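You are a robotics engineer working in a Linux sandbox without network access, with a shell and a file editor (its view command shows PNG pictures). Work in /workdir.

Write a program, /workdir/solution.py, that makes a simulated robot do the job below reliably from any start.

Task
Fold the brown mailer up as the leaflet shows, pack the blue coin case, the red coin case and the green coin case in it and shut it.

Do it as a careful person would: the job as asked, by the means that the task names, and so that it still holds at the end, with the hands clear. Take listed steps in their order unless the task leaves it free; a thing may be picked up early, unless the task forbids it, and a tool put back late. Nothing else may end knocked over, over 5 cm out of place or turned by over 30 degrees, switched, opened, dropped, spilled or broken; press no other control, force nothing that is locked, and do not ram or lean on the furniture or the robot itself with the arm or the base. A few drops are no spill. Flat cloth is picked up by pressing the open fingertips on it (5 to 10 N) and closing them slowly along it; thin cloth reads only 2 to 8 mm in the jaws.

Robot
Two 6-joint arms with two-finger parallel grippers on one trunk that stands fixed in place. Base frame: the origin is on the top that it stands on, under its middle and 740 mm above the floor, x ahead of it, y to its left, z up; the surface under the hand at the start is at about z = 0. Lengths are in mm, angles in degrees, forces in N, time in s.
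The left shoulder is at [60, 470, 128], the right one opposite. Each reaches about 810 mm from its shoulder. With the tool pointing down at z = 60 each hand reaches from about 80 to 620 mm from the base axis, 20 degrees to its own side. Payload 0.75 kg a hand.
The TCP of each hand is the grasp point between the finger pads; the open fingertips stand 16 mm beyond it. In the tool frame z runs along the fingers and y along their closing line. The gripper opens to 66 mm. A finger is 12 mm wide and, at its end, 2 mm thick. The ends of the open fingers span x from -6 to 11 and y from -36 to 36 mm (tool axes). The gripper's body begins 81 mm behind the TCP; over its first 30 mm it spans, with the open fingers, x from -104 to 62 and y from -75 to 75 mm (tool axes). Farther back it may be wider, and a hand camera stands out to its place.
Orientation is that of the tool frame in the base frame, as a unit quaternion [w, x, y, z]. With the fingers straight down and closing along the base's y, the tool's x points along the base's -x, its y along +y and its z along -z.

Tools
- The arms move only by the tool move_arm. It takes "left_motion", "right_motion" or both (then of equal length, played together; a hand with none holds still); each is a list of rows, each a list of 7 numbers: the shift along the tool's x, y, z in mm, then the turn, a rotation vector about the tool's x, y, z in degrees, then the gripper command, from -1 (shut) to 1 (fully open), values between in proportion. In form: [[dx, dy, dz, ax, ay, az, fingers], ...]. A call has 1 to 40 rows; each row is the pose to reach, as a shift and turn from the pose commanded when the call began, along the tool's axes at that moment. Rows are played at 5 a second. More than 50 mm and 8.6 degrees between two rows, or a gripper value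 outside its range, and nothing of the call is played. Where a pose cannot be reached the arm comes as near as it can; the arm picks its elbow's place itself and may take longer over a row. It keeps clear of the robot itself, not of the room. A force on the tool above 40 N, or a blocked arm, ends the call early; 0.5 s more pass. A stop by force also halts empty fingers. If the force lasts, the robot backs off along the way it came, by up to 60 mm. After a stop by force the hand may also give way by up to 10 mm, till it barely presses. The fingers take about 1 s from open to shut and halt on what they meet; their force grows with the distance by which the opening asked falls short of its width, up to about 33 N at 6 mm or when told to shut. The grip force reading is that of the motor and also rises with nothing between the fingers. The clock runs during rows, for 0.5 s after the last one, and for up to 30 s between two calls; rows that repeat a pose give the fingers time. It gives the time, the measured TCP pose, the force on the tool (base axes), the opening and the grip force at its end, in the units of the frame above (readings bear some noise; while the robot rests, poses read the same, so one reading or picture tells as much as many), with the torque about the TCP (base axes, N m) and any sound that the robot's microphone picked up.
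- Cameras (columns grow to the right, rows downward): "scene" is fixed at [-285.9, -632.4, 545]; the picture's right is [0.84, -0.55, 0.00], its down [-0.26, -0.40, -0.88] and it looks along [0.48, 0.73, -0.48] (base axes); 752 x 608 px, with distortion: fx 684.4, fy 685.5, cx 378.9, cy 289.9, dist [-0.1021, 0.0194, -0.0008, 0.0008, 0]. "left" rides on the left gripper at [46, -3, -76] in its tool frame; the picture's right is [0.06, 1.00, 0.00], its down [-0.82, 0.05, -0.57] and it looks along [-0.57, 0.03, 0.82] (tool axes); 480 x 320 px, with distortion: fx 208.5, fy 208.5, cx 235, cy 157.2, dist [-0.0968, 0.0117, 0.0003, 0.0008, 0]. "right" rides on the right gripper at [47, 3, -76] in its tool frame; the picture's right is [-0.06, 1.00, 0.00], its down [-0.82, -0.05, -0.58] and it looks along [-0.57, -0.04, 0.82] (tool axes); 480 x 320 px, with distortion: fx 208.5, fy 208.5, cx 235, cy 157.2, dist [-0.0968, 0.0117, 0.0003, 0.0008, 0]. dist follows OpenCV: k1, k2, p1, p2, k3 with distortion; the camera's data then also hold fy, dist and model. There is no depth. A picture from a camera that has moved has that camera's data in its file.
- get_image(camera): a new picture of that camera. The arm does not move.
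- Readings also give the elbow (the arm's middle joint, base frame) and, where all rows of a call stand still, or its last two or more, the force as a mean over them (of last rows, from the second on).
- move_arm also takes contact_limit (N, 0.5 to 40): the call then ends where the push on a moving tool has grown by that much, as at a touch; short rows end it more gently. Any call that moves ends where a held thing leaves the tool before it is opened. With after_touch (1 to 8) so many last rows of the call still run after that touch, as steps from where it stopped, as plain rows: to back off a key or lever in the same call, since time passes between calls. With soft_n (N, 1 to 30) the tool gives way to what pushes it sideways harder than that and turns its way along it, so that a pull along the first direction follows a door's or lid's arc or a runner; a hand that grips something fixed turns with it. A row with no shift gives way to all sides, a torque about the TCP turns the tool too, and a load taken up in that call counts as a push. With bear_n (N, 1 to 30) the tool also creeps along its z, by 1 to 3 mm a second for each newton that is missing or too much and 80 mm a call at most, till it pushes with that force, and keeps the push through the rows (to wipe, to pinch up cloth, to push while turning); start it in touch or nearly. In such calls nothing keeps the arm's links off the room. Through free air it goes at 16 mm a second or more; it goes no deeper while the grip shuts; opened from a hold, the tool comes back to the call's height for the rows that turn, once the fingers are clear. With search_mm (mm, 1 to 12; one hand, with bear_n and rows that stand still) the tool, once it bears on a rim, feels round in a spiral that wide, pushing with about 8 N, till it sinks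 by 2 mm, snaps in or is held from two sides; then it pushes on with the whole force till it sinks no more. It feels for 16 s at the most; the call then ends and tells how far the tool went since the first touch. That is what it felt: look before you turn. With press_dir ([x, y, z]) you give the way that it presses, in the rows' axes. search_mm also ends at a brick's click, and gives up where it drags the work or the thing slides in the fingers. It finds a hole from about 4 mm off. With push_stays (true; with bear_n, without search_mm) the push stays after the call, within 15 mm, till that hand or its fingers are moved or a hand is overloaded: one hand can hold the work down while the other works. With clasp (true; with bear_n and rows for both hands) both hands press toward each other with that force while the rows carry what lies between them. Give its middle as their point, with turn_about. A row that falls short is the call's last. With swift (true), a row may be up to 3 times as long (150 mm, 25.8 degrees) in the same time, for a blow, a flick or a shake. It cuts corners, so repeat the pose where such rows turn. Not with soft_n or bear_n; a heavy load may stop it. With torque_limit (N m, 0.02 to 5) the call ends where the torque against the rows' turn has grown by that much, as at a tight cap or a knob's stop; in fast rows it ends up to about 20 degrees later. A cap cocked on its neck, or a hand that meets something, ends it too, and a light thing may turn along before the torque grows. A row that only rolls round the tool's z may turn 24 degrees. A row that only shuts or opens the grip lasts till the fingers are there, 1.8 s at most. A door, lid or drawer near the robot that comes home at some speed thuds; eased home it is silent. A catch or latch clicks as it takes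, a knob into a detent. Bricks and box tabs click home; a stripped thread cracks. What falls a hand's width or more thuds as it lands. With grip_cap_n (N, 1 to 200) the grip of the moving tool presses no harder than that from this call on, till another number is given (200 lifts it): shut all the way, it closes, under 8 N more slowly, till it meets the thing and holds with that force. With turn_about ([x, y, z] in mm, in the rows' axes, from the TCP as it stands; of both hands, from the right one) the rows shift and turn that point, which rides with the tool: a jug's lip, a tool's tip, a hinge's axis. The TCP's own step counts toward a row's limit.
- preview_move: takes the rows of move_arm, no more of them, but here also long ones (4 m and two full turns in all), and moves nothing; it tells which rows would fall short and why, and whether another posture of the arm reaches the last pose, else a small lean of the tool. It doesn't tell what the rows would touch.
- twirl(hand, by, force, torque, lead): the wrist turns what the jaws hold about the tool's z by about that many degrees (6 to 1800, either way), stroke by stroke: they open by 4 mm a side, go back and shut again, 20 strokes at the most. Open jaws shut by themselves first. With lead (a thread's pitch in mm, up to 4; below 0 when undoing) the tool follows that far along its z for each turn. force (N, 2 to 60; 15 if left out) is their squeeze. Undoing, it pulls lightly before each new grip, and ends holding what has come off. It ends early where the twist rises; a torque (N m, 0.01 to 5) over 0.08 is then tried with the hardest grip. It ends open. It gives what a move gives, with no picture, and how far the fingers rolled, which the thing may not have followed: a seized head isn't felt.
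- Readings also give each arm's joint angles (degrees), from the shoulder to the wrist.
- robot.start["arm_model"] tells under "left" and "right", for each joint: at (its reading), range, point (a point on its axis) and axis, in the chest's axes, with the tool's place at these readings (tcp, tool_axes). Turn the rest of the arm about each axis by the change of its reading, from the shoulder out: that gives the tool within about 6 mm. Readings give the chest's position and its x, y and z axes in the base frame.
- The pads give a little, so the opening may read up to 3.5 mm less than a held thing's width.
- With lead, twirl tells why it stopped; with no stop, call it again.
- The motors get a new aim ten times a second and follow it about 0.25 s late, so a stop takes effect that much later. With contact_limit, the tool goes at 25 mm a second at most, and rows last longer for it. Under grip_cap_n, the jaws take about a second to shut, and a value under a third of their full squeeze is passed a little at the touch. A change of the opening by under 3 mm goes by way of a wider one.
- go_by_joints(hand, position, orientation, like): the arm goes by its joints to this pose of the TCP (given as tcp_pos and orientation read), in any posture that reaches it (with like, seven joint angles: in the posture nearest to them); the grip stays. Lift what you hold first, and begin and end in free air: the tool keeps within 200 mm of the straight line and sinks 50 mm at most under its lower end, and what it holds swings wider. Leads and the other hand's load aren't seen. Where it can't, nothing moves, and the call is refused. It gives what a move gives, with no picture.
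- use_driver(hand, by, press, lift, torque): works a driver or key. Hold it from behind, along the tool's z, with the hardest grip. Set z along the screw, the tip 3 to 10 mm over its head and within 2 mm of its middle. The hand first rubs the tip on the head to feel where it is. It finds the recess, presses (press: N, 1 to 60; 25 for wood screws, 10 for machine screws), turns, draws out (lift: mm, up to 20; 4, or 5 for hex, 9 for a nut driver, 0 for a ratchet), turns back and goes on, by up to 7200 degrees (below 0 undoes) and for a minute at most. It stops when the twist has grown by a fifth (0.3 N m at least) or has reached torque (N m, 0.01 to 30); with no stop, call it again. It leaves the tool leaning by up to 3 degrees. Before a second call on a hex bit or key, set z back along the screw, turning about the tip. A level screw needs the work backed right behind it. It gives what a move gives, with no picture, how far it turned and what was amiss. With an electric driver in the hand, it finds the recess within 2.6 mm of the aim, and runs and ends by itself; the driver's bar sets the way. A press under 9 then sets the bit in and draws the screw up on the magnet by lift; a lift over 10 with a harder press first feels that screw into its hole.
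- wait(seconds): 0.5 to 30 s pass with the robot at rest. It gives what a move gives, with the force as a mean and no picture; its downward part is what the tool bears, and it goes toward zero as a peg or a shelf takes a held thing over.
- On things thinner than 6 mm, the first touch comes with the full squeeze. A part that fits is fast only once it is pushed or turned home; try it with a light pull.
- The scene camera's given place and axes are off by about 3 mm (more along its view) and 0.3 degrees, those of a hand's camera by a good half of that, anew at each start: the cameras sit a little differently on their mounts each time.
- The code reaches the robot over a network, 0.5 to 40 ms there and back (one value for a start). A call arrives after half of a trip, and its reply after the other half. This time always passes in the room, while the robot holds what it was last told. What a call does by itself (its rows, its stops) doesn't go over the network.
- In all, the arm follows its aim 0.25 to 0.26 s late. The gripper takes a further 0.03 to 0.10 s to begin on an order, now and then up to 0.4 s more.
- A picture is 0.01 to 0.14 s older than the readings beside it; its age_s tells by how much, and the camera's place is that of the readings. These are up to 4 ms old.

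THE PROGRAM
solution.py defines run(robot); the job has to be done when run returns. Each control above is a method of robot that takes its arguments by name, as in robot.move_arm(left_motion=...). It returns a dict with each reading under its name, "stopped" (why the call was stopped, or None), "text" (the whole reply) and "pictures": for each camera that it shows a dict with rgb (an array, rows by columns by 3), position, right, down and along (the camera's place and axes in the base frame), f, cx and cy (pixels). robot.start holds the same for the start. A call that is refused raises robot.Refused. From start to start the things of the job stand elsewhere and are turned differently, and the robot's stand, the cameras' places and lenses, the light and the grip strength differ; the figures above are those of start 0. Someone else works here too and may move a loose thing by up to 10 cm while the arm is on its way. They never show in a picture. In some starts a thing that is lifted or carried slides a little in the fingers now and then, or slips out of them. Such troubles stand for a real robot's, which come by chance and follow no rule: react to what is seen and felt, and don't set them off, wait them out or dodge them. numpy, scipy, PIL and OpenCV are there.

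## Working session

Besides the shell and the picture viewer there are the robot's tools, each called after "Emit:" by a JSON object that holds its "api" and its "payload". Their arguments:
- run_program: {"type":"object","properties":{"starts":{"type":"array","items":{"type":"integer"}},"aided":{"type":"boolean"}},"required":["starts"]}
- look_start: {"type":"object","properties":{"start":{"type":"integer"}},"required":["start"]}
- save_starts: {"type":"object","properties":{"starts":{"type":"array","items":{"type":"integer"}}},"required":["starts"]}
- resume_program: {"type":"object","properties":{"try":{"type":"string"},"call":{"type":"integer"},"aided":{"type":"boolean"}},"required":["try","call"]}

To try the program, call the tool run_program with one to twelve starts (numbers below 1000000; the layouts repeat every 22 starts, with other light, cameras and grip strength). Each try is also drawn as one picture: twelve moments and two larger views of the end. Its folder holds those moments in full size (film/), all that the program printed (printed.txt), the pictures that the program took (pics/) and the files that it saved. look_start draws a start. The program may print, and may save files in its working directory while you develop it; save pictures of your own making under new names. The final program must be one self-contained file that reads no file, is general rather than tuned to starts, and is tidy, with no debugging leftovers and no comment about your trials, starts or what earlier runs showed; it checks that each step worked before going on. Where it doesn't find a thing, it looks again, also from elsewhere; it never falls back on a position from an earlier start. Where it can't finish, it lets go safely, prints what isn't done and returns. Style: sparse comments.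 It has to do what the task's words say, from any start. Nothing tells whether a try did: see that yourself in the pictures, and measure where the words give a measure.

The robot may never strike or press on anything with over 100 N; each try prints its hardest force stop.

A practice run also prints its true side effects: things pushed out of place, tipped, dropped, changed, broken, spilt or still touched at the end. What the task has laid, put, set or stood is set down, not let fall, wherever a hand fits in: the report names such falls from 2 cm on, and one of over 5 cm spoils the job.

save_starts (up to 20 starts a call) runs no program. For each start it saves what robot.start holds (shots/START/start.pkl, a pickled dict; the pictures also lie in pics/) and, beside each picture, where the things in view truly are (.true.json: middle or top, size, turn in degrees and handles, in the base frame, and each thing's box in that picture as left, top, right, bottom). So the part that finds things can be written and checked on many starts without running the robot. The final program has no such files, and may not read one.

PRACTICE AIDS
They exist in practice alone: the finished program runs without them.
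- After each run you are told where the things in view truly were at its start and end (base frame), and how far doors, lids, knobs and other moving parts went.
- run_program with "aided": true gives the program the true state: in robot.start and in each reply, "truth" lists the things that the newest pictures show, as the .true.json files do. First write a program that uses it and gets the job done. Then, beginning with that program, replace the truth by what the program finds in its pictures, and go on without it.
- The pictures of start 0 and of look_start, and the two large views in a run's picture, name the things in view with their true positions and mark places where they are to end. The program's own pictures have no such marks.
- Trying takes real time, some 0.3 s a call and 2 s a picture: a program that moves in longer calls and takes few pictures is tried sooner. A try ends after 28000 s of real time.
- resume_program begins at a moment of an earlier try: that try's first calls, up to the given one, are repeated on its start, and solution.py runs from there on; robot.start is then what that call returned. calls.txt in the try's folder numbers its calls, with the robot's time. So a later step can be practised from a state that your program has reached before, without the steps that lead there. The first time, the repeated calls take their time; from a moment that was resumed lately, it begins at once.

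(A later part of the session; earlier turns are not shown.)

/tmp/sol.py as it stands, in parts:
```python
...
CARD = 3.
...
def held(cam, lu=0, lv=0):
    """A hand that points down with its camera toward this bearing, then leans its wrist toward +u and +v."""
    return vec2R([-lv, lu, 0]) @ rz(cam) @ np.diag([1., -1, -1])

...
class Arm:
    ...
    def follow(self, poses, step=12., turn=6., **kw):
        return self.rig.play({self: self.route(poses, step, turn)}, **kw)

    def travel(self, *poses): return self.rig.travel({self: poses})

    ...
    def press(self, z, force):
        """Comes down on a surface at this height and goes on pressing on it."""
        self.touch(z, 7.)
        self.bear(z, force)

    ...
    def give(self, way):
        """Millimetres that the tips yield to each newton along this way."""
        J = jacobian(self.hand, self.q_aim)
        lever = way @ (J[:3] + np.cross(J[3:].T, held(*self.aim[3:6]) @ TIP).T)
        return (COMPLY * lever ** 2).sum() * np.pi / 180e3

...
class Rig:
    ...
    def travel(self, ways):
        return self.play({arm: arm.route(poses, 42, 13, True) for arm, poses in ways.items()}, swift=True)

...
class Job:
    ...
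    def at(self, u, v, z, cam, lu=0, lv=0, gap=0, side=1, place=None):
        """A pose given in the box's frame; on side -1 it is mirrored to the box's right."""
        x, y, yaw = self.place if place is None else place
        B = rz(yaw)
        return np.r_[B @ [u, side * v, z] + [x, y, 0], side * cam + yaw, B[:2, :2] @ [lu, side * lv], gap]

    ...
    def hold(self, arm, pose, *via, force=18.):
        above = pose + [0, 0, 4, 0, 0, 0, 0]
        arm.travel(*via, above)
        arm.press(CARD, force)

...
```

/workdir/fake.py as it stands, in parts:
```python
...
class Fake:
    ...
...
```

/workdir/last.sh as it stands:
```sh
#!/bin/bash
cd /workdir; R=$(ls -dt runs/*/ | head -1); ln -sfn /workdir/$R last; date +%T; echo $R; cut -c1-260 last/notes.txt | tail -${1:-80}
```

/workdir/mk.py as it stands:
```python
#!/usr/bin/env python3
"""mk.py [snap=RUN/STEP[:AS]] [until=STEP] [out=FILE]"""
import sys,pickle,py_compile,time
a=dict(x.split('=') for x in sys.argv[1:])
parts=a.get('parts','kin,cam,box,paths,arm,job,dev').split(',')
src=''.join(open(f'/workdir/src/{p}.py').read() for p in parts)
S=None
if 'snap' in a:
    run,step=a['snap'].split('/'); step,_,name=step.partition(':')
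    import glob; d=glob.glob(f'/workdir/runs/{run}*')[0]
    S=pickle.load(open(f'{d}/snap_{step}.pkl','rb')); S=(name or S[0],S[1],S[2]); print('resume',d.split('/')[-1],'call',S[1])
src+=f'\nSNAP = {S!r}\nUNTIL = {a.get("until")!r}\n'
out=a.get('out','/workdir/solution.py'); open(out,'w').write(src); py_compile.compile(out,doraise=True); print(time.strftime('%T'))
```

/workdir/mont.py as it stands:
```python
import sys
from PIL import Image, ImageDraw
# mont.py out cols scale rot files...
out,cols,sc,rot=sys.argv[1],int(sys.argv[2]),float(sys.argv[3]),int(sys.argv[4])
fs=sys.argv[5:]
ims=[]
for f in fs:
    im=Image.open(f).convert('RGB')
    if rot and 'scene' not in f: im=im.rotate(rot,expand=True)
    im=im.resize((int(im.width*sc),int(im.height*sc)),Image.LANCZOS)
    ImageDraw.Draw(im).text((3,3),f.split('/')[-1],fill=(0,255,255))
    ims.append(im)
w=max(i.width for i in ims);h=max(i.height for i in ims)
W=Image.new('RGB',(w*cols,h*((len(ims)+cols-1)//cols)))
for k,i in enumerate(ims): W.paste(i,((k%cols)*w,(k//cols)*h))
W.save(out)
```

View /workdir/runs/018_start7/film.png

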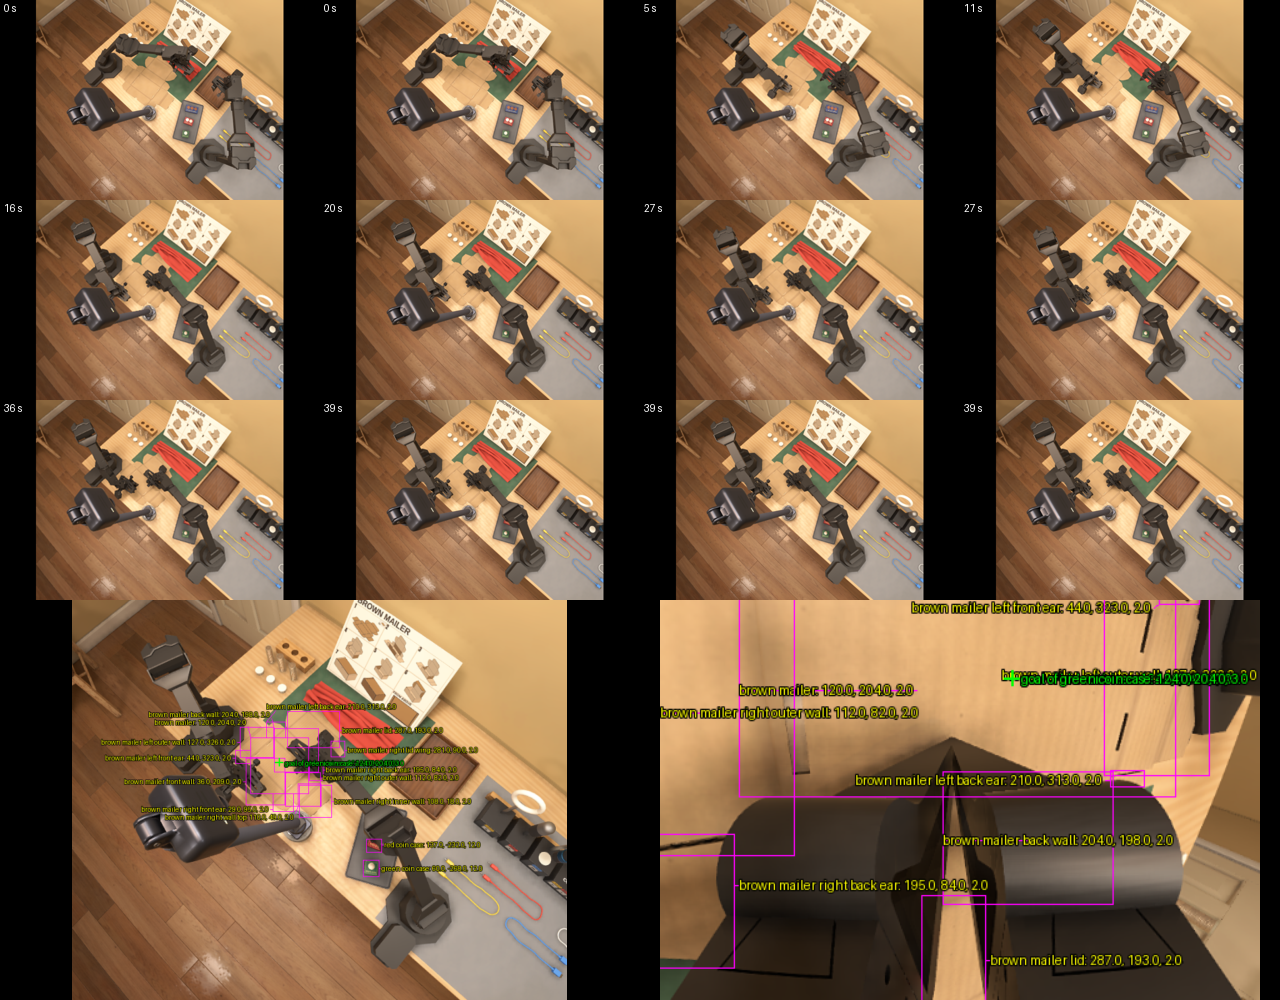

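```bash
cd /workdir && python3 mont.py v/m.png 2 1.3 180 last/pics/011_left.png last/pics/024_right.png last/pics/033_left.png last/pics/038_left.png && cat an9.py && python3 an9.py 018 left 23 32
```

```text
import pickle,sys,numpy as np
exec(open('src/kin.py').read()); exec(open('src/box.py').read()); exec(open('src/arm.py').read())
np.set_printoptions(precision=2,suppress=True,linewidth=220)
run,H,a,b=sys.argv[1],sys.argv[2],int(sys.argv[3]),int(sys.argv[4])
L=pickle.load(open(f'runs/{run}/log.pkl','rb'))
cmd={h:(np.array(L[0][2][h+'_tcp_pos']),q2R(L[0][2][h+'_orientation'])) for h in HANDS}
for i,(name,kw,r) in enumerate(L):
    if name=='go_by_joints': cmd[kw['hand']]=(np.array(kw['position']),q2R(kw['orientation']))
    if name!='move_arm': continue
    for h in HANDS:
        m=kw.get(h+'_motion')
        if m is None: continue
        p,R=cmd[h]; cmd[h]=(p+R@m[-1][:3],R@vec2R(m[-1][3:6]))
        me=(np.array(r[h+'_tcp_pos']),q2R(r[h+'_orientation']))
        if r['stopped'] or 'out of reach' in r['text']: cmd[h]=me; continue
        if h!=H or not a<=i<=b: continue
        q0=joints(r,h); q=ik(h,*me,q0); qc=ik(h,*cmd[h],q0)
        J=jacobian(h,q); F=np.array(r[h+'_ft_force']); tau=J[:3].T@F/1000+J[3:].T@np.array(r[h+'_wrist_torque'])
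        print(i,len(m),'cmd',(cmd[h][0]+cmd[h][1]@[2.5,0,16]).round(1),'tip',(me[0]+me[1]@[2.5,0,16]).round(1),'F',F,'e',qc-q)Traceback (most recent call last):
  File "/workdir/an9.py", line 5, in <module>
    L=pickle.load(open(f'runs/{run}/log.pkl','rb'))
                  ~~~~^^^^^^^^^^^^^^^^^^^^^^^^^^^^
FileNotFoundError: [Errno 2] No such file or directory: 'runs/018/log.pkl'
```

View /workdir/v/m.png

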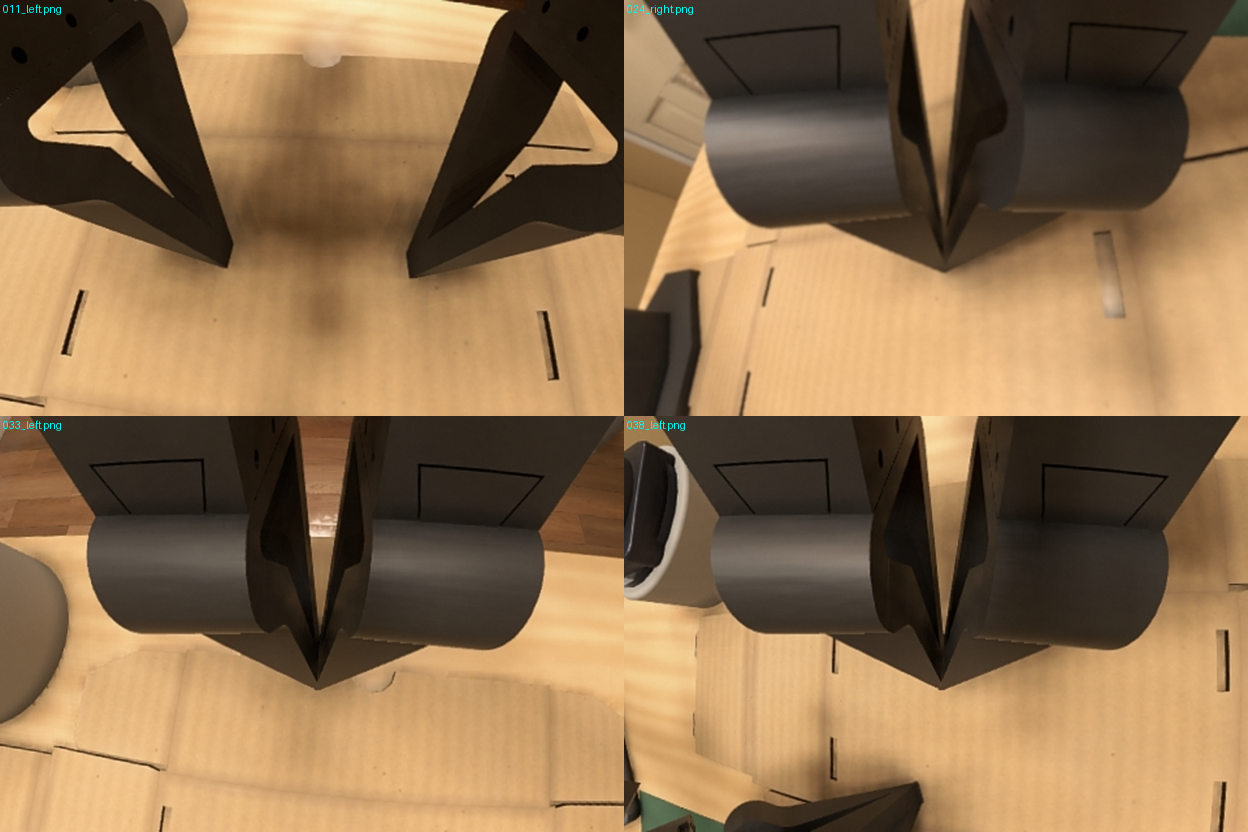

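```bash
cd /workdir && python3 an9.py 018_start7 left 23 32;  python3 an9.py 018_start7 right 17 32; cat last/calls.txt | head -50
```

```text
24 4 cmd [-10.6 184.2   6.1] tip [-10.7 185.7   6. ] F [-0.4 -1.3  3.3] e [-0.04  0.28 -0.38 -0.1   0.25 -0.29]
25 1 cmd [-10.6 184.3   4.6] tip [-11.1 185.8   3.9] F [-0.4 -0.7  3.3] e [-0.12  0.19 -0.41 -0.08  0.37 -0.29]
26 1 cmd [-10.6 184.3   3.1] tip [-11.2 185.8   3.5] F [ 0.2  0.8 10.8] e [-0.14  0.34 -0.34 -0.12  0.14 -0.24]
27 1 cmd [-10.2 185.5   1.3] tip [-11.2 185.8   3.5] F [ 0.   3.8 11.7] e [-0.14  0.56 -0.18 -0.11  0.04 -0.21]
28 5 cmd [  4.2 181.3  10.3] tip [ -4.9 183.1   3.3] F [-14.3  -6.5   0.4] e [-1.19 -1.64  0.55 -1.06  0.18 -0.08]
29 8 cmd [  7.3 175.8  42.9] tip [  8.9 181.9  32.7] F [ 0.6  0.  -4.1] e [ 0.14 -1.65 -0.4  -0.63 -0.06  0.28]
32 12 cmd [ 92.7 182.4  30.4] tip [ 91.5 181.   31.4] F [-1.6 -0.6  3.2] e [ 0.1   0.11  0.37 -0.62  0.03  0.45]
17 10 cmd [148.8 176.2  21.3] tip [147.3 168.5  11. ] F [ -1.9 -12.6   1.3] e [ 0.06  0.06 -1.63 -0.03 -0.1   0.23]
18 1 cmd [148.3 175.1  18.1] tip [147.3 170.4  10.7] F [ -2.3 -11.2   1.9] e [-0.02 -0.09 -0.9   0.19 -0.1  -0.13]
19 1 cmd [147.8 174.   15. ] tip [148.1 171.   10.6] F [-0.7 -6.3  1.6] e [ 0.04  0.1  -0.84  0.11  0.27 -0.16]
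20 1 cmd [147.4 173.   11.9] tip [147.7 172.   10.4] F [2.8 3.8 8.9] e [-0.01  0.17 -0.63 -0.01  0.55 -0.24]
21 1 cmd [145.2 163.3  -9.9] tip [147.6 171.6  10.2] F [-0.8 -0.6 12.9] e [ 0.04  1.38  0.44 -0.52  0.91 -0.09]
1 0.0 s get_image
2 2.6 s go_by_joints
3 3.9 s go_by_joints
4 5.4 s move_arm
5 6.1 s move_arm
6 6.8 s move_arm
7 7.5 s move_arm
8 8.2 s move_arm
9 9.0 s move_arm
10 9.0 s get_image
11 9.0 s get_image
12 11.1 s move_arm
13 11.1 s get_image
14 11.1 s get_image
15 12.1 s move_arm
16 14.0 s move_arm
17 16.5 s move_arm
18 17.2 s move_arm
19 17.9 s move_arm
20 18.6 s move_arm
21 19.6 s move_arm
22 19.6 s get_image
23 19.6 s get_image
24 20.9 s move_arm
25 21.6 s move_arm
26 22.4 s move_arm
27 23.1 s move_arm
28 24.6 s move_arm
29 26.7 s move_arm
30 26.7 s get_image
31 26.7 s get_image
32 29.7 s move_arm
33 36.2 s wait
34 36.2 s get_image
35 36.2 s get_image
36 38.2 s move_arm
37 39.3 s move_arm
38 39.3 s get_image
39 39.3 s get_image
40 39.4 s get_image
41 39.4 s get_image
42 39.4 s get_image
```

```bash
cd /workdir && cat src/kin.py src/cam.py fake.py des3.py
```

```text
import numpy as np
from scipy.spatial.transform import Rotation as Rot

def rot(axis, deg):
    axis = np.asarray(axis, float)
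    return Rot.from_rotvec(axis / np.linalg.norm(axis) * np.radians(deg)).as_matrix()
def rx(d):
    c, s = np.cos(np.radians(d)), np.sin(np.radians(d))
    return np.array([[1, 0, 0], [0, c, -s], [0, s, c]])
def ry(d):
    c, s = np.cos(np.radians(d)), np.sin(np.radians(d))
    return np.array([[c, 0, s], [0, 1, 0], [-s, 0, c]])
def rz(d):
    c, s = np.cos(np.radians(d)), np.sin(np.radians(d))
    return np.array([[c, -s, 0], [s, c, 0], [0, 0, 1]])
def q2R(q): return Rot.from_quat([q[1], q[2], q[3], q[0]]).as_matrix()
def R2q(R):
    q = Rot.from_matrix(R).as_quat()
    return [float(q[3]), float(q[0]), float(q[1]), float(q[2])]
def rvec(R): return Rot.from_matrix(R).as_rotvec(degrees=True)
def vec2R(v): return Rot.from_rotvec(v, degrees=True).as_matrix()
DOWN = np.diag([-1., 1, -1])

SHOULDER = {'left': np.array([60., 470., 128.]), 'right': np.array([60., -470., 128.])}
SIDE = {'left': 1, 'right': -1}
UPPER, FORE, HAND, CRANK = 305.94, 300.0, 199.7, 11.31
LIMITS = np.array([[-175, 175], [-104, 70], [2, 178], [-175, 175], [-105, 126], [-175, 175]], float)

def chain(hand, q):
    """Points on the six joint axes, the axes, and the tool's pose."""
    s = SIDE[hand]
    A = rz(-s * q[0])
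    p0 = SHOULDER[hand]
    elbow = p0 + A @ ry(q[1] + CRANK)[:, 2] * UPPER
    B = A @ ry(q[1] + q[2])
    wrist = elbow + B[:, 2] * FORE
    C = B @ rz(-s * q[3])
    D = C @ ry(q[4])
    R = D @ rz(-s * q[5])
    p = wrist + D[:, 2] * HAND
    axes = np.array([[0, 0, -s], A[:, 1], A[:, 1], -s * B[:, 2], C[:, 1], -s * D[:, 2]])
    return np.array([p0, p0, elbow, wrist, wrist, wrist]), axes, p, R

def fk(hand, q): return chain(hand, q)[2:]

def jacobian(hand, q):
    pts, axes, p, _ = chain(hand, q)
    return np.vstack([np.cross(axes, p - pts).T, axes.T])

def ik(hand, p, R, like=None):
    s = SIDE[hand]
    w = np.asarray(p) - R[:, 2] * HAND - SHOULDER[hand]
    az = np.degrees(np.arctan2(w[1], w[0]))
    d = np.linalg.norm(w)
    if d > UPPER + FORE - 1: return None
    polar = np.degrees(np.arctan2(np.hypot(w[0], w[1]), w[2]))
    a = np.degrees(np.arccos(np.clip((UPPER ** 2 + d * d - FORE ** 2) / (2 * UPPER * d), -1, 1)))
    b = np.degrees(np.arccos(np.clip((FORE ** 2 + d * d - UPPER ** 2) / (2 * FORE * d), -1, 1)))
    q1 = polar - a - CRANK
    q2 = polar + b - q1
    M = (rz(az) @ ry(q1 + q2)).T @ R
    pitch = np.degrees(np.arccos(np.clip(M[2, 2], -1, 1)))
    r1 = np.degrees(np.arctan2(M[1, 2], M[0, 2]))
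    r2 = np.degrees(np.arctan2(M[2, 1], -M[2, 0]))
    wrap = lambda x: (x + 180) % 360 - 180
    qs = [np.array([-s * az, q1, q2, -s * r1, pitch, -s * r2]),
          np.array([-s * az, q1, q2, wrap(-s * r1 + 180), -pitch, wrap(-s * r2 + 180)])]
    return qs[0] if like is None else min(qs, key=lambda q: np.abs(q - like).sum())

def joints(reading, hand): return np.array(reading[hand + '_joint angles'])[[0, 1, 3, 4, 5, 6]]
import cv2

class Cam:
    """A picture with its lens; C holds the camera's right, down and along as columns."""
    def __init__(self, pic):
        self.rgb = np.asarray(pic['rgb'])
        self.p = np.array(pic['position'], float)
        u, _, vt = np.linalg.svd(np.array([pic['right'], pic['down'], pic['along']], float).T)
        self.C = u @ vt
        self.f = np.array([pic['f'], pic.get('fy', pic['f'])], float)
        self.c = np.array([pic['cx'], pic['cy']], float)
        self.dist = np.array(pic.get('dist', [0] * 5), float)
        self.h, self.w = self.rgb.shape[:2]

    def project(self, X, p=None, C=None):
        Y = (np.asarray(X, float) - (self.p if p is None else p)) @ (self.C if C is None else C)
        z = np.maximum(Y[..., 2], 1e-3)
        x, y = np.clip(Y[..., 0] / z, -2.2, 2.2), np.clip(Y[..., 1] / z, -2.2, 2.2)
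        k1, k2, p1, p2, k3 = self.dist
        r = x * x + y * y
        g = 1 + r * (k1 + r * (k2 + r * k3))
        uv = np.stack([x * g + 2 * p1 * x * y + p2 * (r + 2 * x * x), y * g + p1 * (r + 2 * y * y) + 2 * p2 * x * y], -1)
        return np.where(((Y[..., 2] > 5) & (r < 4))[..., None], uv * self.f + self.c, -1e3)

    def rays(self, uv):
        K = np.array([[self.f[0], 0, self.c[0]], [0, self.f[1], self.c[1]], [0, 0, 1]])
        crit = (cv2.TERM_CRITERIA_COUNT, 20, 0)
        xy = cv2.undistortPointsIter(np.asarray(uv, float).reshape(-1, 1, 2), K, self.dist, None, None, crit)[:, 0]
        return np.c_[xy, np.ones(len(xy))] @ self.C.T

    def on_plane(self, uv, z):
        d = self.rays(uv)
        return self.p + d * ((z - self.p[2]) / d[:, 2])[:, None]
"""Runs the job against a kinematic stand-in and reports the least clearances."""
import sys,pickle,subprocess,os
import des3, numpy as np
from des3 import clear
subprocess.run(['python3','/workdir/mk.py','out=/tmp/sol.py']+[a for a in sys.argv[1:] if a.startswith(('until','parts'))],check=True,stdout=subprocess.DEVNULL)
opt=dict(a.split('=') for a in sys.argv[1:])
G={}; exec(open('/tmp/sol.py').read(),G)
class Fake:
    fake=1
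    class Refused(Exception): pass
    def __init__(s,n):
        s.start=pickle.load(open(f'/workdir/shots/{n}/start.pkl','rb')); s.r=dict(s.start); s.t=0; s.job=None
        import json,glob
        for f in glob.glob(f'/workdir/shots/{n}/**/*.true.json',recursive=True):
            d=json.load(open(f)); d=d if isinstance(d,list) else d.get('things',d)
            for t in d:
                if t['name']=='brown mailer': s.place0=np.array([*t['centre'][:2],(t['yaw']+270)%360-180],float)
        s.frames=[]
    def look(s,job,tag):
        if tag=='start': job.place=s.place0.copy()
        s.frames.append(des3.scene(job.angles,[des3.H(s.local(job,a.aim)) for a in (job.left,job.right)]))
    def local(s,job,x):
        B=G['rz'](job.place[2]); return [*(B.T@(x[:3]-[*job.place[:2],0])),x[3]-job.place[2],*(B[:2,:2].T@x[4:6]),x[6]]
    def wait(s,seconds): s.t+=seconds; return dict(s.r,t=s.t,text='',stopped=None)
    def go_by_joints(s,hand,**kw):
        s.t+=2; p,R=np.array(kw['position']),G['q2R'](kw['orientation']); s.r[hand+'_tcp_pos']=p.tolist(); s.r[hand+'_orientation']=kw['orientation']; s.r[hand+'_joint angles']=kw['like']
        return dict(s.r,t=s.t,text='',stopped=None)
    def move_arm(s,**kw):
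        job=s.job
        for a in (job.left,job.right):
            if a.hand+'_motion' not in kw: continue
            s.t+=(len(kw[a.hand+'_motion'])*.2+.5)/sum(k.endswith('motion') for k in kw)
            p,R=G['fk'](a.hand,a.q_aim); z=a.aim[2]
            s.r[a.hand+'_tcp_pos']=p.tolist(); s.r[a.hand+'_orientation']=G['R2q'](R); s.r[a.hand+'_joint angles']=np.insert(a.q_aim,2,0).tolist()
            s.r[a.hand+'_ft_force']=[0,0,3+a.load if a.load else 3+(9 if z<(3 if a.aim[2]>-1 and not any(f.function=='lift' for f in inspect.stack()) else 0) else 0)]; s.r[a.hand+'_finger_gap']=max(a.aim[6],getattr(s,'gap',0))
        return dict(s.r,t=s.t,text='',stopped=None)
fk=Fake(int(opt.get('start',7))); lim=float(opt.get('lim',12))
init=G['Job'].__init__
def init2(self,robot): init(self,robot); fk.job=self
G['Job'].__init__=init2
play=G['Rig'].play
import inspect
def play2(self,rows,**kw):
    job=fk.job; n=max(map(len,rows.values())); worst={}; F=des3.fold(job.angles)
    for i in range(n):
        hands={a.hand:fk.local(job,(rows[a][min(i,len(rows[a])-1)] if a in rows else a.aim)) for a in (job.left,job.right)}
        for k,v in clear(job.angles,hands,job.place[:2],job.place[2],F=F).items():
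            if k[0] in 'LR' and not any(a.hand[0].upper()==k[0] for a in rows): continue
            if '/' in k and k[0] in 'LR' and not kw.get('swift') and k.split('/')[1][0] in 'f': continue
            if v<worst.get(k,(lim,))[0]: worst[k]=(v,i)
    if worst:
        fr=[f for f in inspect.stack()[1:] if 'self' in f.frame.f_locals and f.frame.f_locals['self'] is job]
        print(f'  t={fk.t:.0f}','<'.join(f.function for f in fr),'swift' if kw.get('swift') else '',f'n={n}',' '.join(f'{k}={v:.0f}@{i}' for k,(v,i) in sorted(worst.items(),key=lambda t:t[1])[:6]))
    return play(self,rows,**kw)
G['Rig'].play=play2
miss=G['Arm'].miss.fget
def miss2(self):
    f=inspect.stack()[1]
    return f.frame.f_locals['out']*f.frame.f_locals['push'] if f.function=='lift' else miss(self)
G['Arm'].miss=property(miss2)
os.makedirs('/tmp/fk',exist_ok=True); os.chdir('/tmp/fk'); G['run'](fk); print(''.join(l for l in open('notes.txt') if 'slide' not in l)[-1500:])
from geo import *
exec(open('src/paths.py').read())
from des2 import H, sheet
def nm(n): return n if isinstance(n,str) else n[0]+'RL'[n[1]>0]
def seg(a,b,n=14): return a+(b-a)*np.linspace(0,1,n)[:,None]
def arm_world(hand,x,c,yaw):
    p,R,g=H(x); B=rz(yaw); p=B@p+[*c,0]; R=B@R
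    q=ik(hand,p-R@TIP,R)
    if q is None: return None
    pts=chain(hand,q)[0]
    return dict(p=p,R=R,g=g,q=q,links=np.vstack([seg(pts[1],pts[2]),seg(pts[2],pts[3])]),D=np.linalg.norm(pts[3]-SHOULDER[hand]),rad=np.linalg.norm((pts[3]-SHOULDER[hand])[:2]),
        pts=np.vstack([h[2] for h in hulls(g).values()])@R.T+p)
def clear(A,hands,c,yaw,touch={},F=None):
    F=F or fold(A); o={}; W={}
    for h,x in hands.items():
        w=W[h]=arm_world(h,x,c,yaw); k=h[0].upper()
        if w is None: o[k+':reach']=-50; continue
        o[k+':reach']=(604-w['D'])*1.0; o[k+':near']=(w['rad']-135)*.6
        o[k+':lim']=min((w['q']-LIMITS[:,0]).min(),(LIMITS[:,1]-w['q']).min())*2
        P=w['pts']; r=np.hypot(P[:,0],P[:,1])
        o[k+':pole']=min((r-np.where(P[:,2]<70,52,23)).min(),np.hypot(*w['links'][:,:2].T).min()-23-32)
        for hh,S in SHOULDER.items():
            r=np.hypot(*(P[:,:2]-S[:2]).T); o[k+':base'+hh[0]]=np.where(P[:,2]<200,r-np.where(P[:,2]<40,100,65),99).min()
        o[k+':table']=to_table(*H(x))[0]
        p,R,g=H(x)
        for n,(Q,t) in F.items():
            X=CL[n]@Q.T+t
            if X[:,2].max()<4: continue
            d,part=dist(X,p,R,g,above=touch.get((h,n),0))
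            if (h,n) in touch and part.startswith('f'): d+=10
            if d<60: o[f'{k}:{nm(n)}/{part}']=d-1.5
    if len(W)==2 and all(W.values()):
        d,k=hand_hand(H(hands['left']),H(hands['right'])); o['hands/'+k]=d
        a,b=W['left'],W['right']
        o['links']=min(dist(a['links'],b['p'],b['R'],b['g'])[0]-32,dist(b['links'],a['p'],a['R'],a['g'])[0]-32,np.linalg.norm(a['links'][:,None]-b['links'],axis=2).min()-64)
    return o
def show(tag,o,n=5,lim=40): print(tag,' '.join(f'{k}={v:.0f}' for k,v in sorted(o.items(),key=lambda t:t[1])[:n] if v<lim))
def optimise(make,x0,sig,c,yaw,it=150,cap=30,seed=0,lo=None,hi=None):
    rng=np.random.default_rng(seed); x0=np.array(x0,float); sig=np.array(sig,float)
    def sc(x):
        v=np.array([min(v,cap) for A,hands,touch in make(x) for v in clear(A,hands,c,yaw,touch).values()])
        return -np.log(np.exp(-v[v<cap]/5).sum()+1e-9)*5-.3*(((x-x0)/(sig+1e-9))**2).mean()
    x=x0; b=sc(x)
    for i in range(it):
        y=x+sig*rng.normal(size=len(x))*(rng.random(len(x))<.45)*(1-.75*i/it)
        if lo is not None: y=np.clip(y,lo,hi)
        s=sc(y)
        if s>b: x,b=y,s
    print('best',x.round(),round(b,1))
    for A,hands,touch in make(x): show('  '+str({nm(k):round(v) for k,v in A.items()}),clear(A,hands,c,yaw,touch))
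    return x
```

```bash
cd /workdir && cat > src/e7.py <<'EOF'

def exp(self):
    L, R = self.left, self.right
    say = self.robot.say
    L.travel(self.at(-110, -10, 90, 45, -10, 0, 30))
    self.hold(R, self.at(40, -30, CARD, -170, 13, -31), self.at(90, -120, 130, -170, 13, -31), self.at(45, -45, 40, -170, 13, -31), force=20)
    def pose(a, z, lean=18, gap=30):
        x = self.at(-55.5 - a, -27, z, 90, -lean, 0, gap)
        x[:3] += held(*x[3:6])[:, 1] * gap / 2
        return x
    self.look('holding', R)
    for push in (5, 8, 11):
        L.travel(pose(63, 40), pose(63, 5))
        L.press(L.aim[2] - 5 + .6, 3.)
        out = pose(1, 0)[:3] - pose(0, 0)[:3]
        say('give', L.give(out), R.give(out))
        L.follow([pose(56.5 - push, .6)], step=3)
        self.look(f'push {push}', L, keep=True)
        L.load = 0.
        for z in (2.5, 5, 8):
            L.follow([pose(56.5 - push - z * z / 113, z)], step=1.5)
            self.look(f'push {push} z {z}', L, keep=True)
        L.follow([pose(56.5 - push, 2), pose(66, 3)], step=3)
        self.look('back', L)
Job.front_wall = exp
Job.STEPS = ('lay_out', 'front_wall')
EOF
python3 fake.py parts=kin,cam,box,paths,arm,job,e7,dev 2>&1 | tail -30; ./mk.py parts=kin,cam,box,paths,arm,job,e7,dev snap=018/front_wall
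```

```text
== lay_out 0 0.0
== front_wall 9 11.3
give 0.5954314336226925 2.0239484577803393
give 0.5963365618151396 2.0239484577803393
give 0.597254673532948 2.0239484577803393
== end 51 55.100000000000016

resume 018_start7 call 15
21:56:05
```

Emit:
{"api": "resume_program", "payload": {"try": "018_start7", "call": 15, "aided": true}}

```text
start 7: the program ran to its end; ended at 54 s after 69 calls; force stops 0; side effects: sale mailer is still touched; picture: runs/019_start7/film.png
truly, at the start (base frame, mm): brown mailer middle [127.0, 150.0, 2.0], turned -85.0 degrees; blue coin case middle [214.0, -195.0, 12.0], turned 118.0 degrees; brown mailer inside top [131.0, 151.0, 3.0], turned -85.0 degrees; red coin case middle [137.0, -232.0, 12.0], turned 110.0 degrees; green coin case middle [60.0, -268.0, 12.0], turned 121.0 degrees; brown mailer right lid wing middle [305.0, 63.0, 2.0], turned to -0.0 degrees (shut 90.0, open 0.0); brown mailer right back ear middle [221.0, 44.0, 2.0], turned to -0.0 degrees (shut 90.0, open 0.0); brown tray middle [460.0, -230.0, 15.0], turned -90.0 degrees; brown mailer right wall top middle [142.0, -4.0, 2.0], turned to -0.0 degrees (shut 90.0, open 0.0); brown mailer right outer wall middle [139.0, 28.0, 2.0], turned to 0.0 degrees (shut 90.0, open 0.0); brown mailer right inner wall middle [145.0, -35.0, 2.0], turned to -0.0 degrees (shut 90.0, open 0.0); brown mailer lid middle [294.0, 166.0, 2.0], turned to 0.4 degrees (shut 90.0, open 0.0); brown mailer back wall middle [212.0, 158.0, 2.0], turned to 0.2 degrees (shut 90.0, open 0.0); red cloth middle [432.0, 130.0, 10.0], its own corners [[385.0, 322.0, 1.0], [374.0, -63.0, 1.0], [503.0, -63.0, 1.0], [478.0, 325.0, 2.0]], 41% lying open; brown mailer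 tuck flap middle [373.0, 173.0, 3.0], turned to 0.1 degrees (shut 90.0, open 0.0); grey goods tray middle [137.0, -232.0, 6.0], turned 115.0 degrees
truly, at the end (base frame, mm): brown mailer middle [119.0, 201.0, 2.0], turned -92.0 degrees; brown mailer inside top [123.0, 201.0, 3.0], turned -92.0 degrees; red coin case middle [137.0, -232.0, 12.0], turned 110.0 degrees; green coin case middle [60.0, -268.0, 12.0], turned 121.0 degrees; brown mailer front wall middle [35.0, 204.0, 2.0], turned to 1.2 degrees (shut 90.0, open 0.0); brown mailer back wall middle [204.0, 198.0, 2.0], turned to 0.4 degrees (shut 90.0, open 0.0); brown mailer right back ear middle [198.0, 84.0, 2.0], turned to 0.0 degrees (shut 90.0, open 0.0); brown mailer right outer wall middle [115.0, 78.0, 2.0], turned to 0.1 degrees (shut 90.0, open 0.0); brown mailer right front ear middle [32.0, 89.0, 2.0], turned to 0.0 degrees (shut 90.0, open 0.0); brown mailer right wall top middle [114.0, 46.0, 2.0], turned to -0.0 degrees (shut 90.0, open 0.0); brown mailer lid middle [287.0, 195.0, 3.0], turned to 0.3 degrees (shut 90.0, open 0.0); brown mailer right lid wing middle [284.0, 92.0, 3.0], turned to -0.0 degrees (shut 90.0, open 0.0); brown mailer left front ear middle [40.0, 318.0, 2.0], turned to 0.0 degrees (shut 90.0, open 0.0); brown mailer right inner wall middle [113.0, 14.0, 2.0], turned to -0.0 degrees (shut 90.0, open 0.0); brown mailer left back ear middle [206.0, 312.0, 2.0], turned to 0.0 degrees (shut 90.0, open 0.0); brown mailer left outer wall middle [124.0, 323.0, 2.0], turned to 0.3 degrees (shut 90.0, open 0.0)
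truly, parts that move: brown mailer right lid wing turns from 90 (shut) to 0 (open) degrees: -0 at the start, -0 to -0 on the way, -0 at the end; brown mailer right back ear turns from 90 (shut) to 0 (open) degrees: -0 at the start, -0 to -0 on the way, 0 at the end; brown mailer right wall top turns from 90 (shut) to 0 (open) degrees: -0 at the start, -0 to -0 on the way, -0 at the end; brown mailer right outer wall turns from 90 (shut) to 0 (open) degrees: 0 at the start, 0 to 0.2 on the way, 0.1 at the end; brown mailer right inner wall turns from 90 (shut) to 0 (open) degrees: -0 at the start, -0 to -0 on the way, -0 at the end; brown mailer lid turns from 90 (shut) to 0 (open) degrees: 0.4 at the start, 0.3 to 0.4 on the way, 0.3 at the end; brown mailer back wall turns from 90 (shut) to 0 (open) degrees: 0.2 at the start, 0.2 to 0.4 on the way, 0.4 at the end; brown mailer tuck flap turns from 90 (shut) to 0 (open) degrees: 0.1 at the start, 0.1 to 0.1 on the way, 0.1 at the end
```

```bash
cd /workdir && ./last.sh
```

```text
22:00:30
runs/019_start7/
== front_wall 15 12.1
[24] holding t=20.1 [111.0, 202.0, 2.0] -91.0 0 
       l tip [-110.   -11.5   89.4] miss [ 0.  -1.5 -0.6] F [1.5 4.5 0.4] gap 29.9 shift [ 0.   0.  -2.9]
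       r tip [ 38.3 -27.9   3.2] miss [-1.7  2.1  0.2] F [-0.7  2.5 15.7] gap 0.0 shift [ 2.  0. -7.]
give 0.5774730762135162 1.9262960192026657
[32] push 5 t=26.2 [112.0, 202.0, 2.0] -91.0 0 
       l tip [-101.1  -27.1    5.2] miss [-8.4 -0.1 -0.1] F [-12.3  -7.3  -1.3] gap 30.8 shift [ 0.   0.  -2.5]
       r tip [ 38.4 -28.4   3.2] miss [-1.6  1.6  0.2] F [ 0.8 -0.6 17.2] gap 0.0 shift [ 2.  0. -7.]
[35] push 5 z 2.5 t=27.2 [113.0, 202.0, 2.0] -92.0 0 front=1.2
       l tip [-100.   -26.2    6.4] miss [-7.3  0.8 -0.7] F [-9.1 -2.2 -4.8] gap 30.8 shift [ 0.   0.  -2.5]
       r tip [ 38.8 -28.6   3.1] miss [-1.2  1.4  0.1] F [ 0.8 -1.7 17.3] gap 0.0 shift [ 2.  0. -7.]
[38] push 5 z 5 t=28.2 [113.0, 202.0, 2.0] -92.0 0 front=2.8
       l tip [-99.6 -26.2   8.2] miss [-7.1  0.8 -1.4] F [-8.2  1.5 -6.9] gap 30.8 shift [ 0.   0.  -2.5]
       r tip [ 39.3 -28.7   3.1] miss [-0.7  1.3  0.1] F [ 1.3 -0.7 17. ] gap 0.0 shift [ 2.  0. -7.]
[41] push 5 z 8 t=29.3 [113.0, 202.0, 2.0] -92.0 0 front=5.6
       l tip [-99.2 -26.2  11.9] miss [-7.   0.8 -0.7] F [-9.   1.6 -6.3] gap 31.0 shift [ 0.   0.  -2.5]
       r tip [ 39.2 -28.6   3. ] miss [-0.8  1.4 -0. ] F [ 0.9 -1.2 17.3] gap 0.0 shift [ 2.  0. -7.]
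[44] back t=31.3 [113.0, 202.0, 2.0] -92.0 0 
       l tip [-107.1  -27.9    7.4] miss [ 0.2 -0.9 -0.2] F [2.7 5.  0.1] gap 30.1 shift [ 0.   0.  -2.5]
       r tip [ 39.6 -28.8   2.9] miss [-0.4  1.2 -0.1] F [ 1.6  2.3 17. ] gap 0.0 shift [ 2.  0. -7.]
give 0.5774687967346743 1.9262960192026657
[52] push 8 t=37.0 [114.0, 202.0, 2.0] -92.0 0 
       l tip [-98.8 -26.9   5.3] miss [-9.1  0.1  0. ] F [-14.1  -7.   -1.6] gap 31.4 shift [ 0.   0.  -2.7]
       r tip [ 39.7 -28.9   2.8] miss [-0.3  1.1 -0.2] F [ 1.6  1.1 18. ] gap 0.0 shift [ 2.  0. -7.]
[55] push 8 z 2.5 t=38.0 [114.0, 202.0, 2.0] -92.0 0 front=2.2
       l tip [-98.3 -26.6   7.2] miss [-8.6  0.4  0. ] F [-11.3  -5.2  -2.9] gap 31.3 shift [ 0.   0.  -2.7]
       r tip [ 40.5 -29.5   2.9] miss [ 0.5  0.5 -0.1] F [ 2.4  2.5 18.3] gap 0.0 shift [ 2.  0. -7.]
[58] push 8 z 5 t=38.9 [115.0, 202.0, 2.0] -92.0 0 front=3.7
       l tip [-98.1 -26.1   8.8] miss [-8.6  0.9 -0.9] F [-8.5  1.1 -6.4] gap 31.3 shift [ 0.   0.  -2.7]
       r tip [ 40.7 -29.4   3. ] miss [0.7 0.6 0. ] F [ 2.5  1.4 17.8] gap 0.0 shift [ 2.  0. -7.]
[61] push 8 z 8 t=40.1 [115.0, 202.0, 2.0] -92.0 0 front=5.9
       l tip [-97.5 -26.3  11.5] miss [-8.3  0.7 -1.2] F [-9.3  1.  -7.3] gap 31.2 shift [ 0.   0.  -2.7]
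       r tip [ 40.8 -29.4   3. ] miss [0.8 0.6 0. ] F [ 2.9 -0.1 17.9] gap 0.0 shift [ 2.  0. -7.]
[64] back t=42.2 [115.0, 201.0, 2.0] -92.0 0 front=1.4
       l tip [-107.6  -27.     7.8] miss [-0.3  0.   0.2] F [4.6 6.1 0.7] gap 29.9 shift [ 0.   0.  -2.7]
       r tip [ 41.  -29.5   2.9] miss [ 1.   0.5 -0.1] F [ 1.8  1.3 18.1] gap 0.0 shift [ 2.  0. -7.]
give 0.5659102603116026 1.9299495174836638
[72] push 11 t=48.3 [116.0, 201.0, 2.0] -92.0 0 front=1.2
       l tip [-99.3 -27.6   5.1] miss [-12.6  -0.6  -0.1] F [-15.8  -5.6   0.6] gap 31.8 shift [ 0.   0.  -2.6]
       r tip [ 39.7 -28.9   2.8] miss [ 2.2  0.5 -0.2] F [ 2.2  0.6 18. ] gap 0.0 shift [ 2.  0. -7.]
[75] push 11 z 2.5 t=49.2 [117.0, 201.0, 2.0] -92.0 0 front=2.2
       l tip [-97.4 -27.7   6.1] miss [-10.7  -0.7  -1. ] F [-12.9  -3.8  -5.5] gap 31.8 shift [ 0.   0.  -2.6]
       r tip [ 41.1 -29.1   2.8] miss [ 3.6  0.3 -0.2] F [ 3.   1.5 18.6] gap 0.0 shift [ 2.  0. -7.]
[78] push 11 z 5 t=50.1 [119.0, 201.0, 2.0] -92.0 0 front=4.9
       l tip [-96.2 -26.4   9. ] miss [-9.6  0.6 -0.6] F [-11.9   1.4  -6.4] gap 31.8 shift [ 0.   0.  -2.6]
       r tip [ 41.8 -29.3   3.2] miss [4.3 0.1 0.2] F [ 4.3  0.1 17.6] gap 0.0 shift [ 2.  0. -7.]
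[81] push 11 z 8 t=51.3 [119.0, 201.0, 2.0] -92.0 0 front=6.7
       l tip [-95.5 -26.9  11.4] miss [-9.3  0.1 -1.3] F [-10.1   2.2  -7.6] gap 31.3 shift [ 0.   0.  -2.6]
       r tip [ 42.2 -29.4   3.2] miss [4.7 0.  0.2] F [ 3.6 -0.8 18.5] gap 0.0 shift [ 2.  0. -7.]
[84] back t=53.6 [119.0, 201.0, 2.0] -92.0 0 front=1.2
       l tip [-107.8  -26.7    8. ] miss [-0.5  0.3  0.4] F [3.6 6.1 0. ] gap 30.0 shift [ 0.   0.  -2.6]
       r tip [ 42.6 -29.3   2.9] miss [ 5.1  0.1 -0.1] F [ 3.1  1.9 17.5] gap 0.0 shift [ 2.  0. -7.]
== end 84 53.6
```

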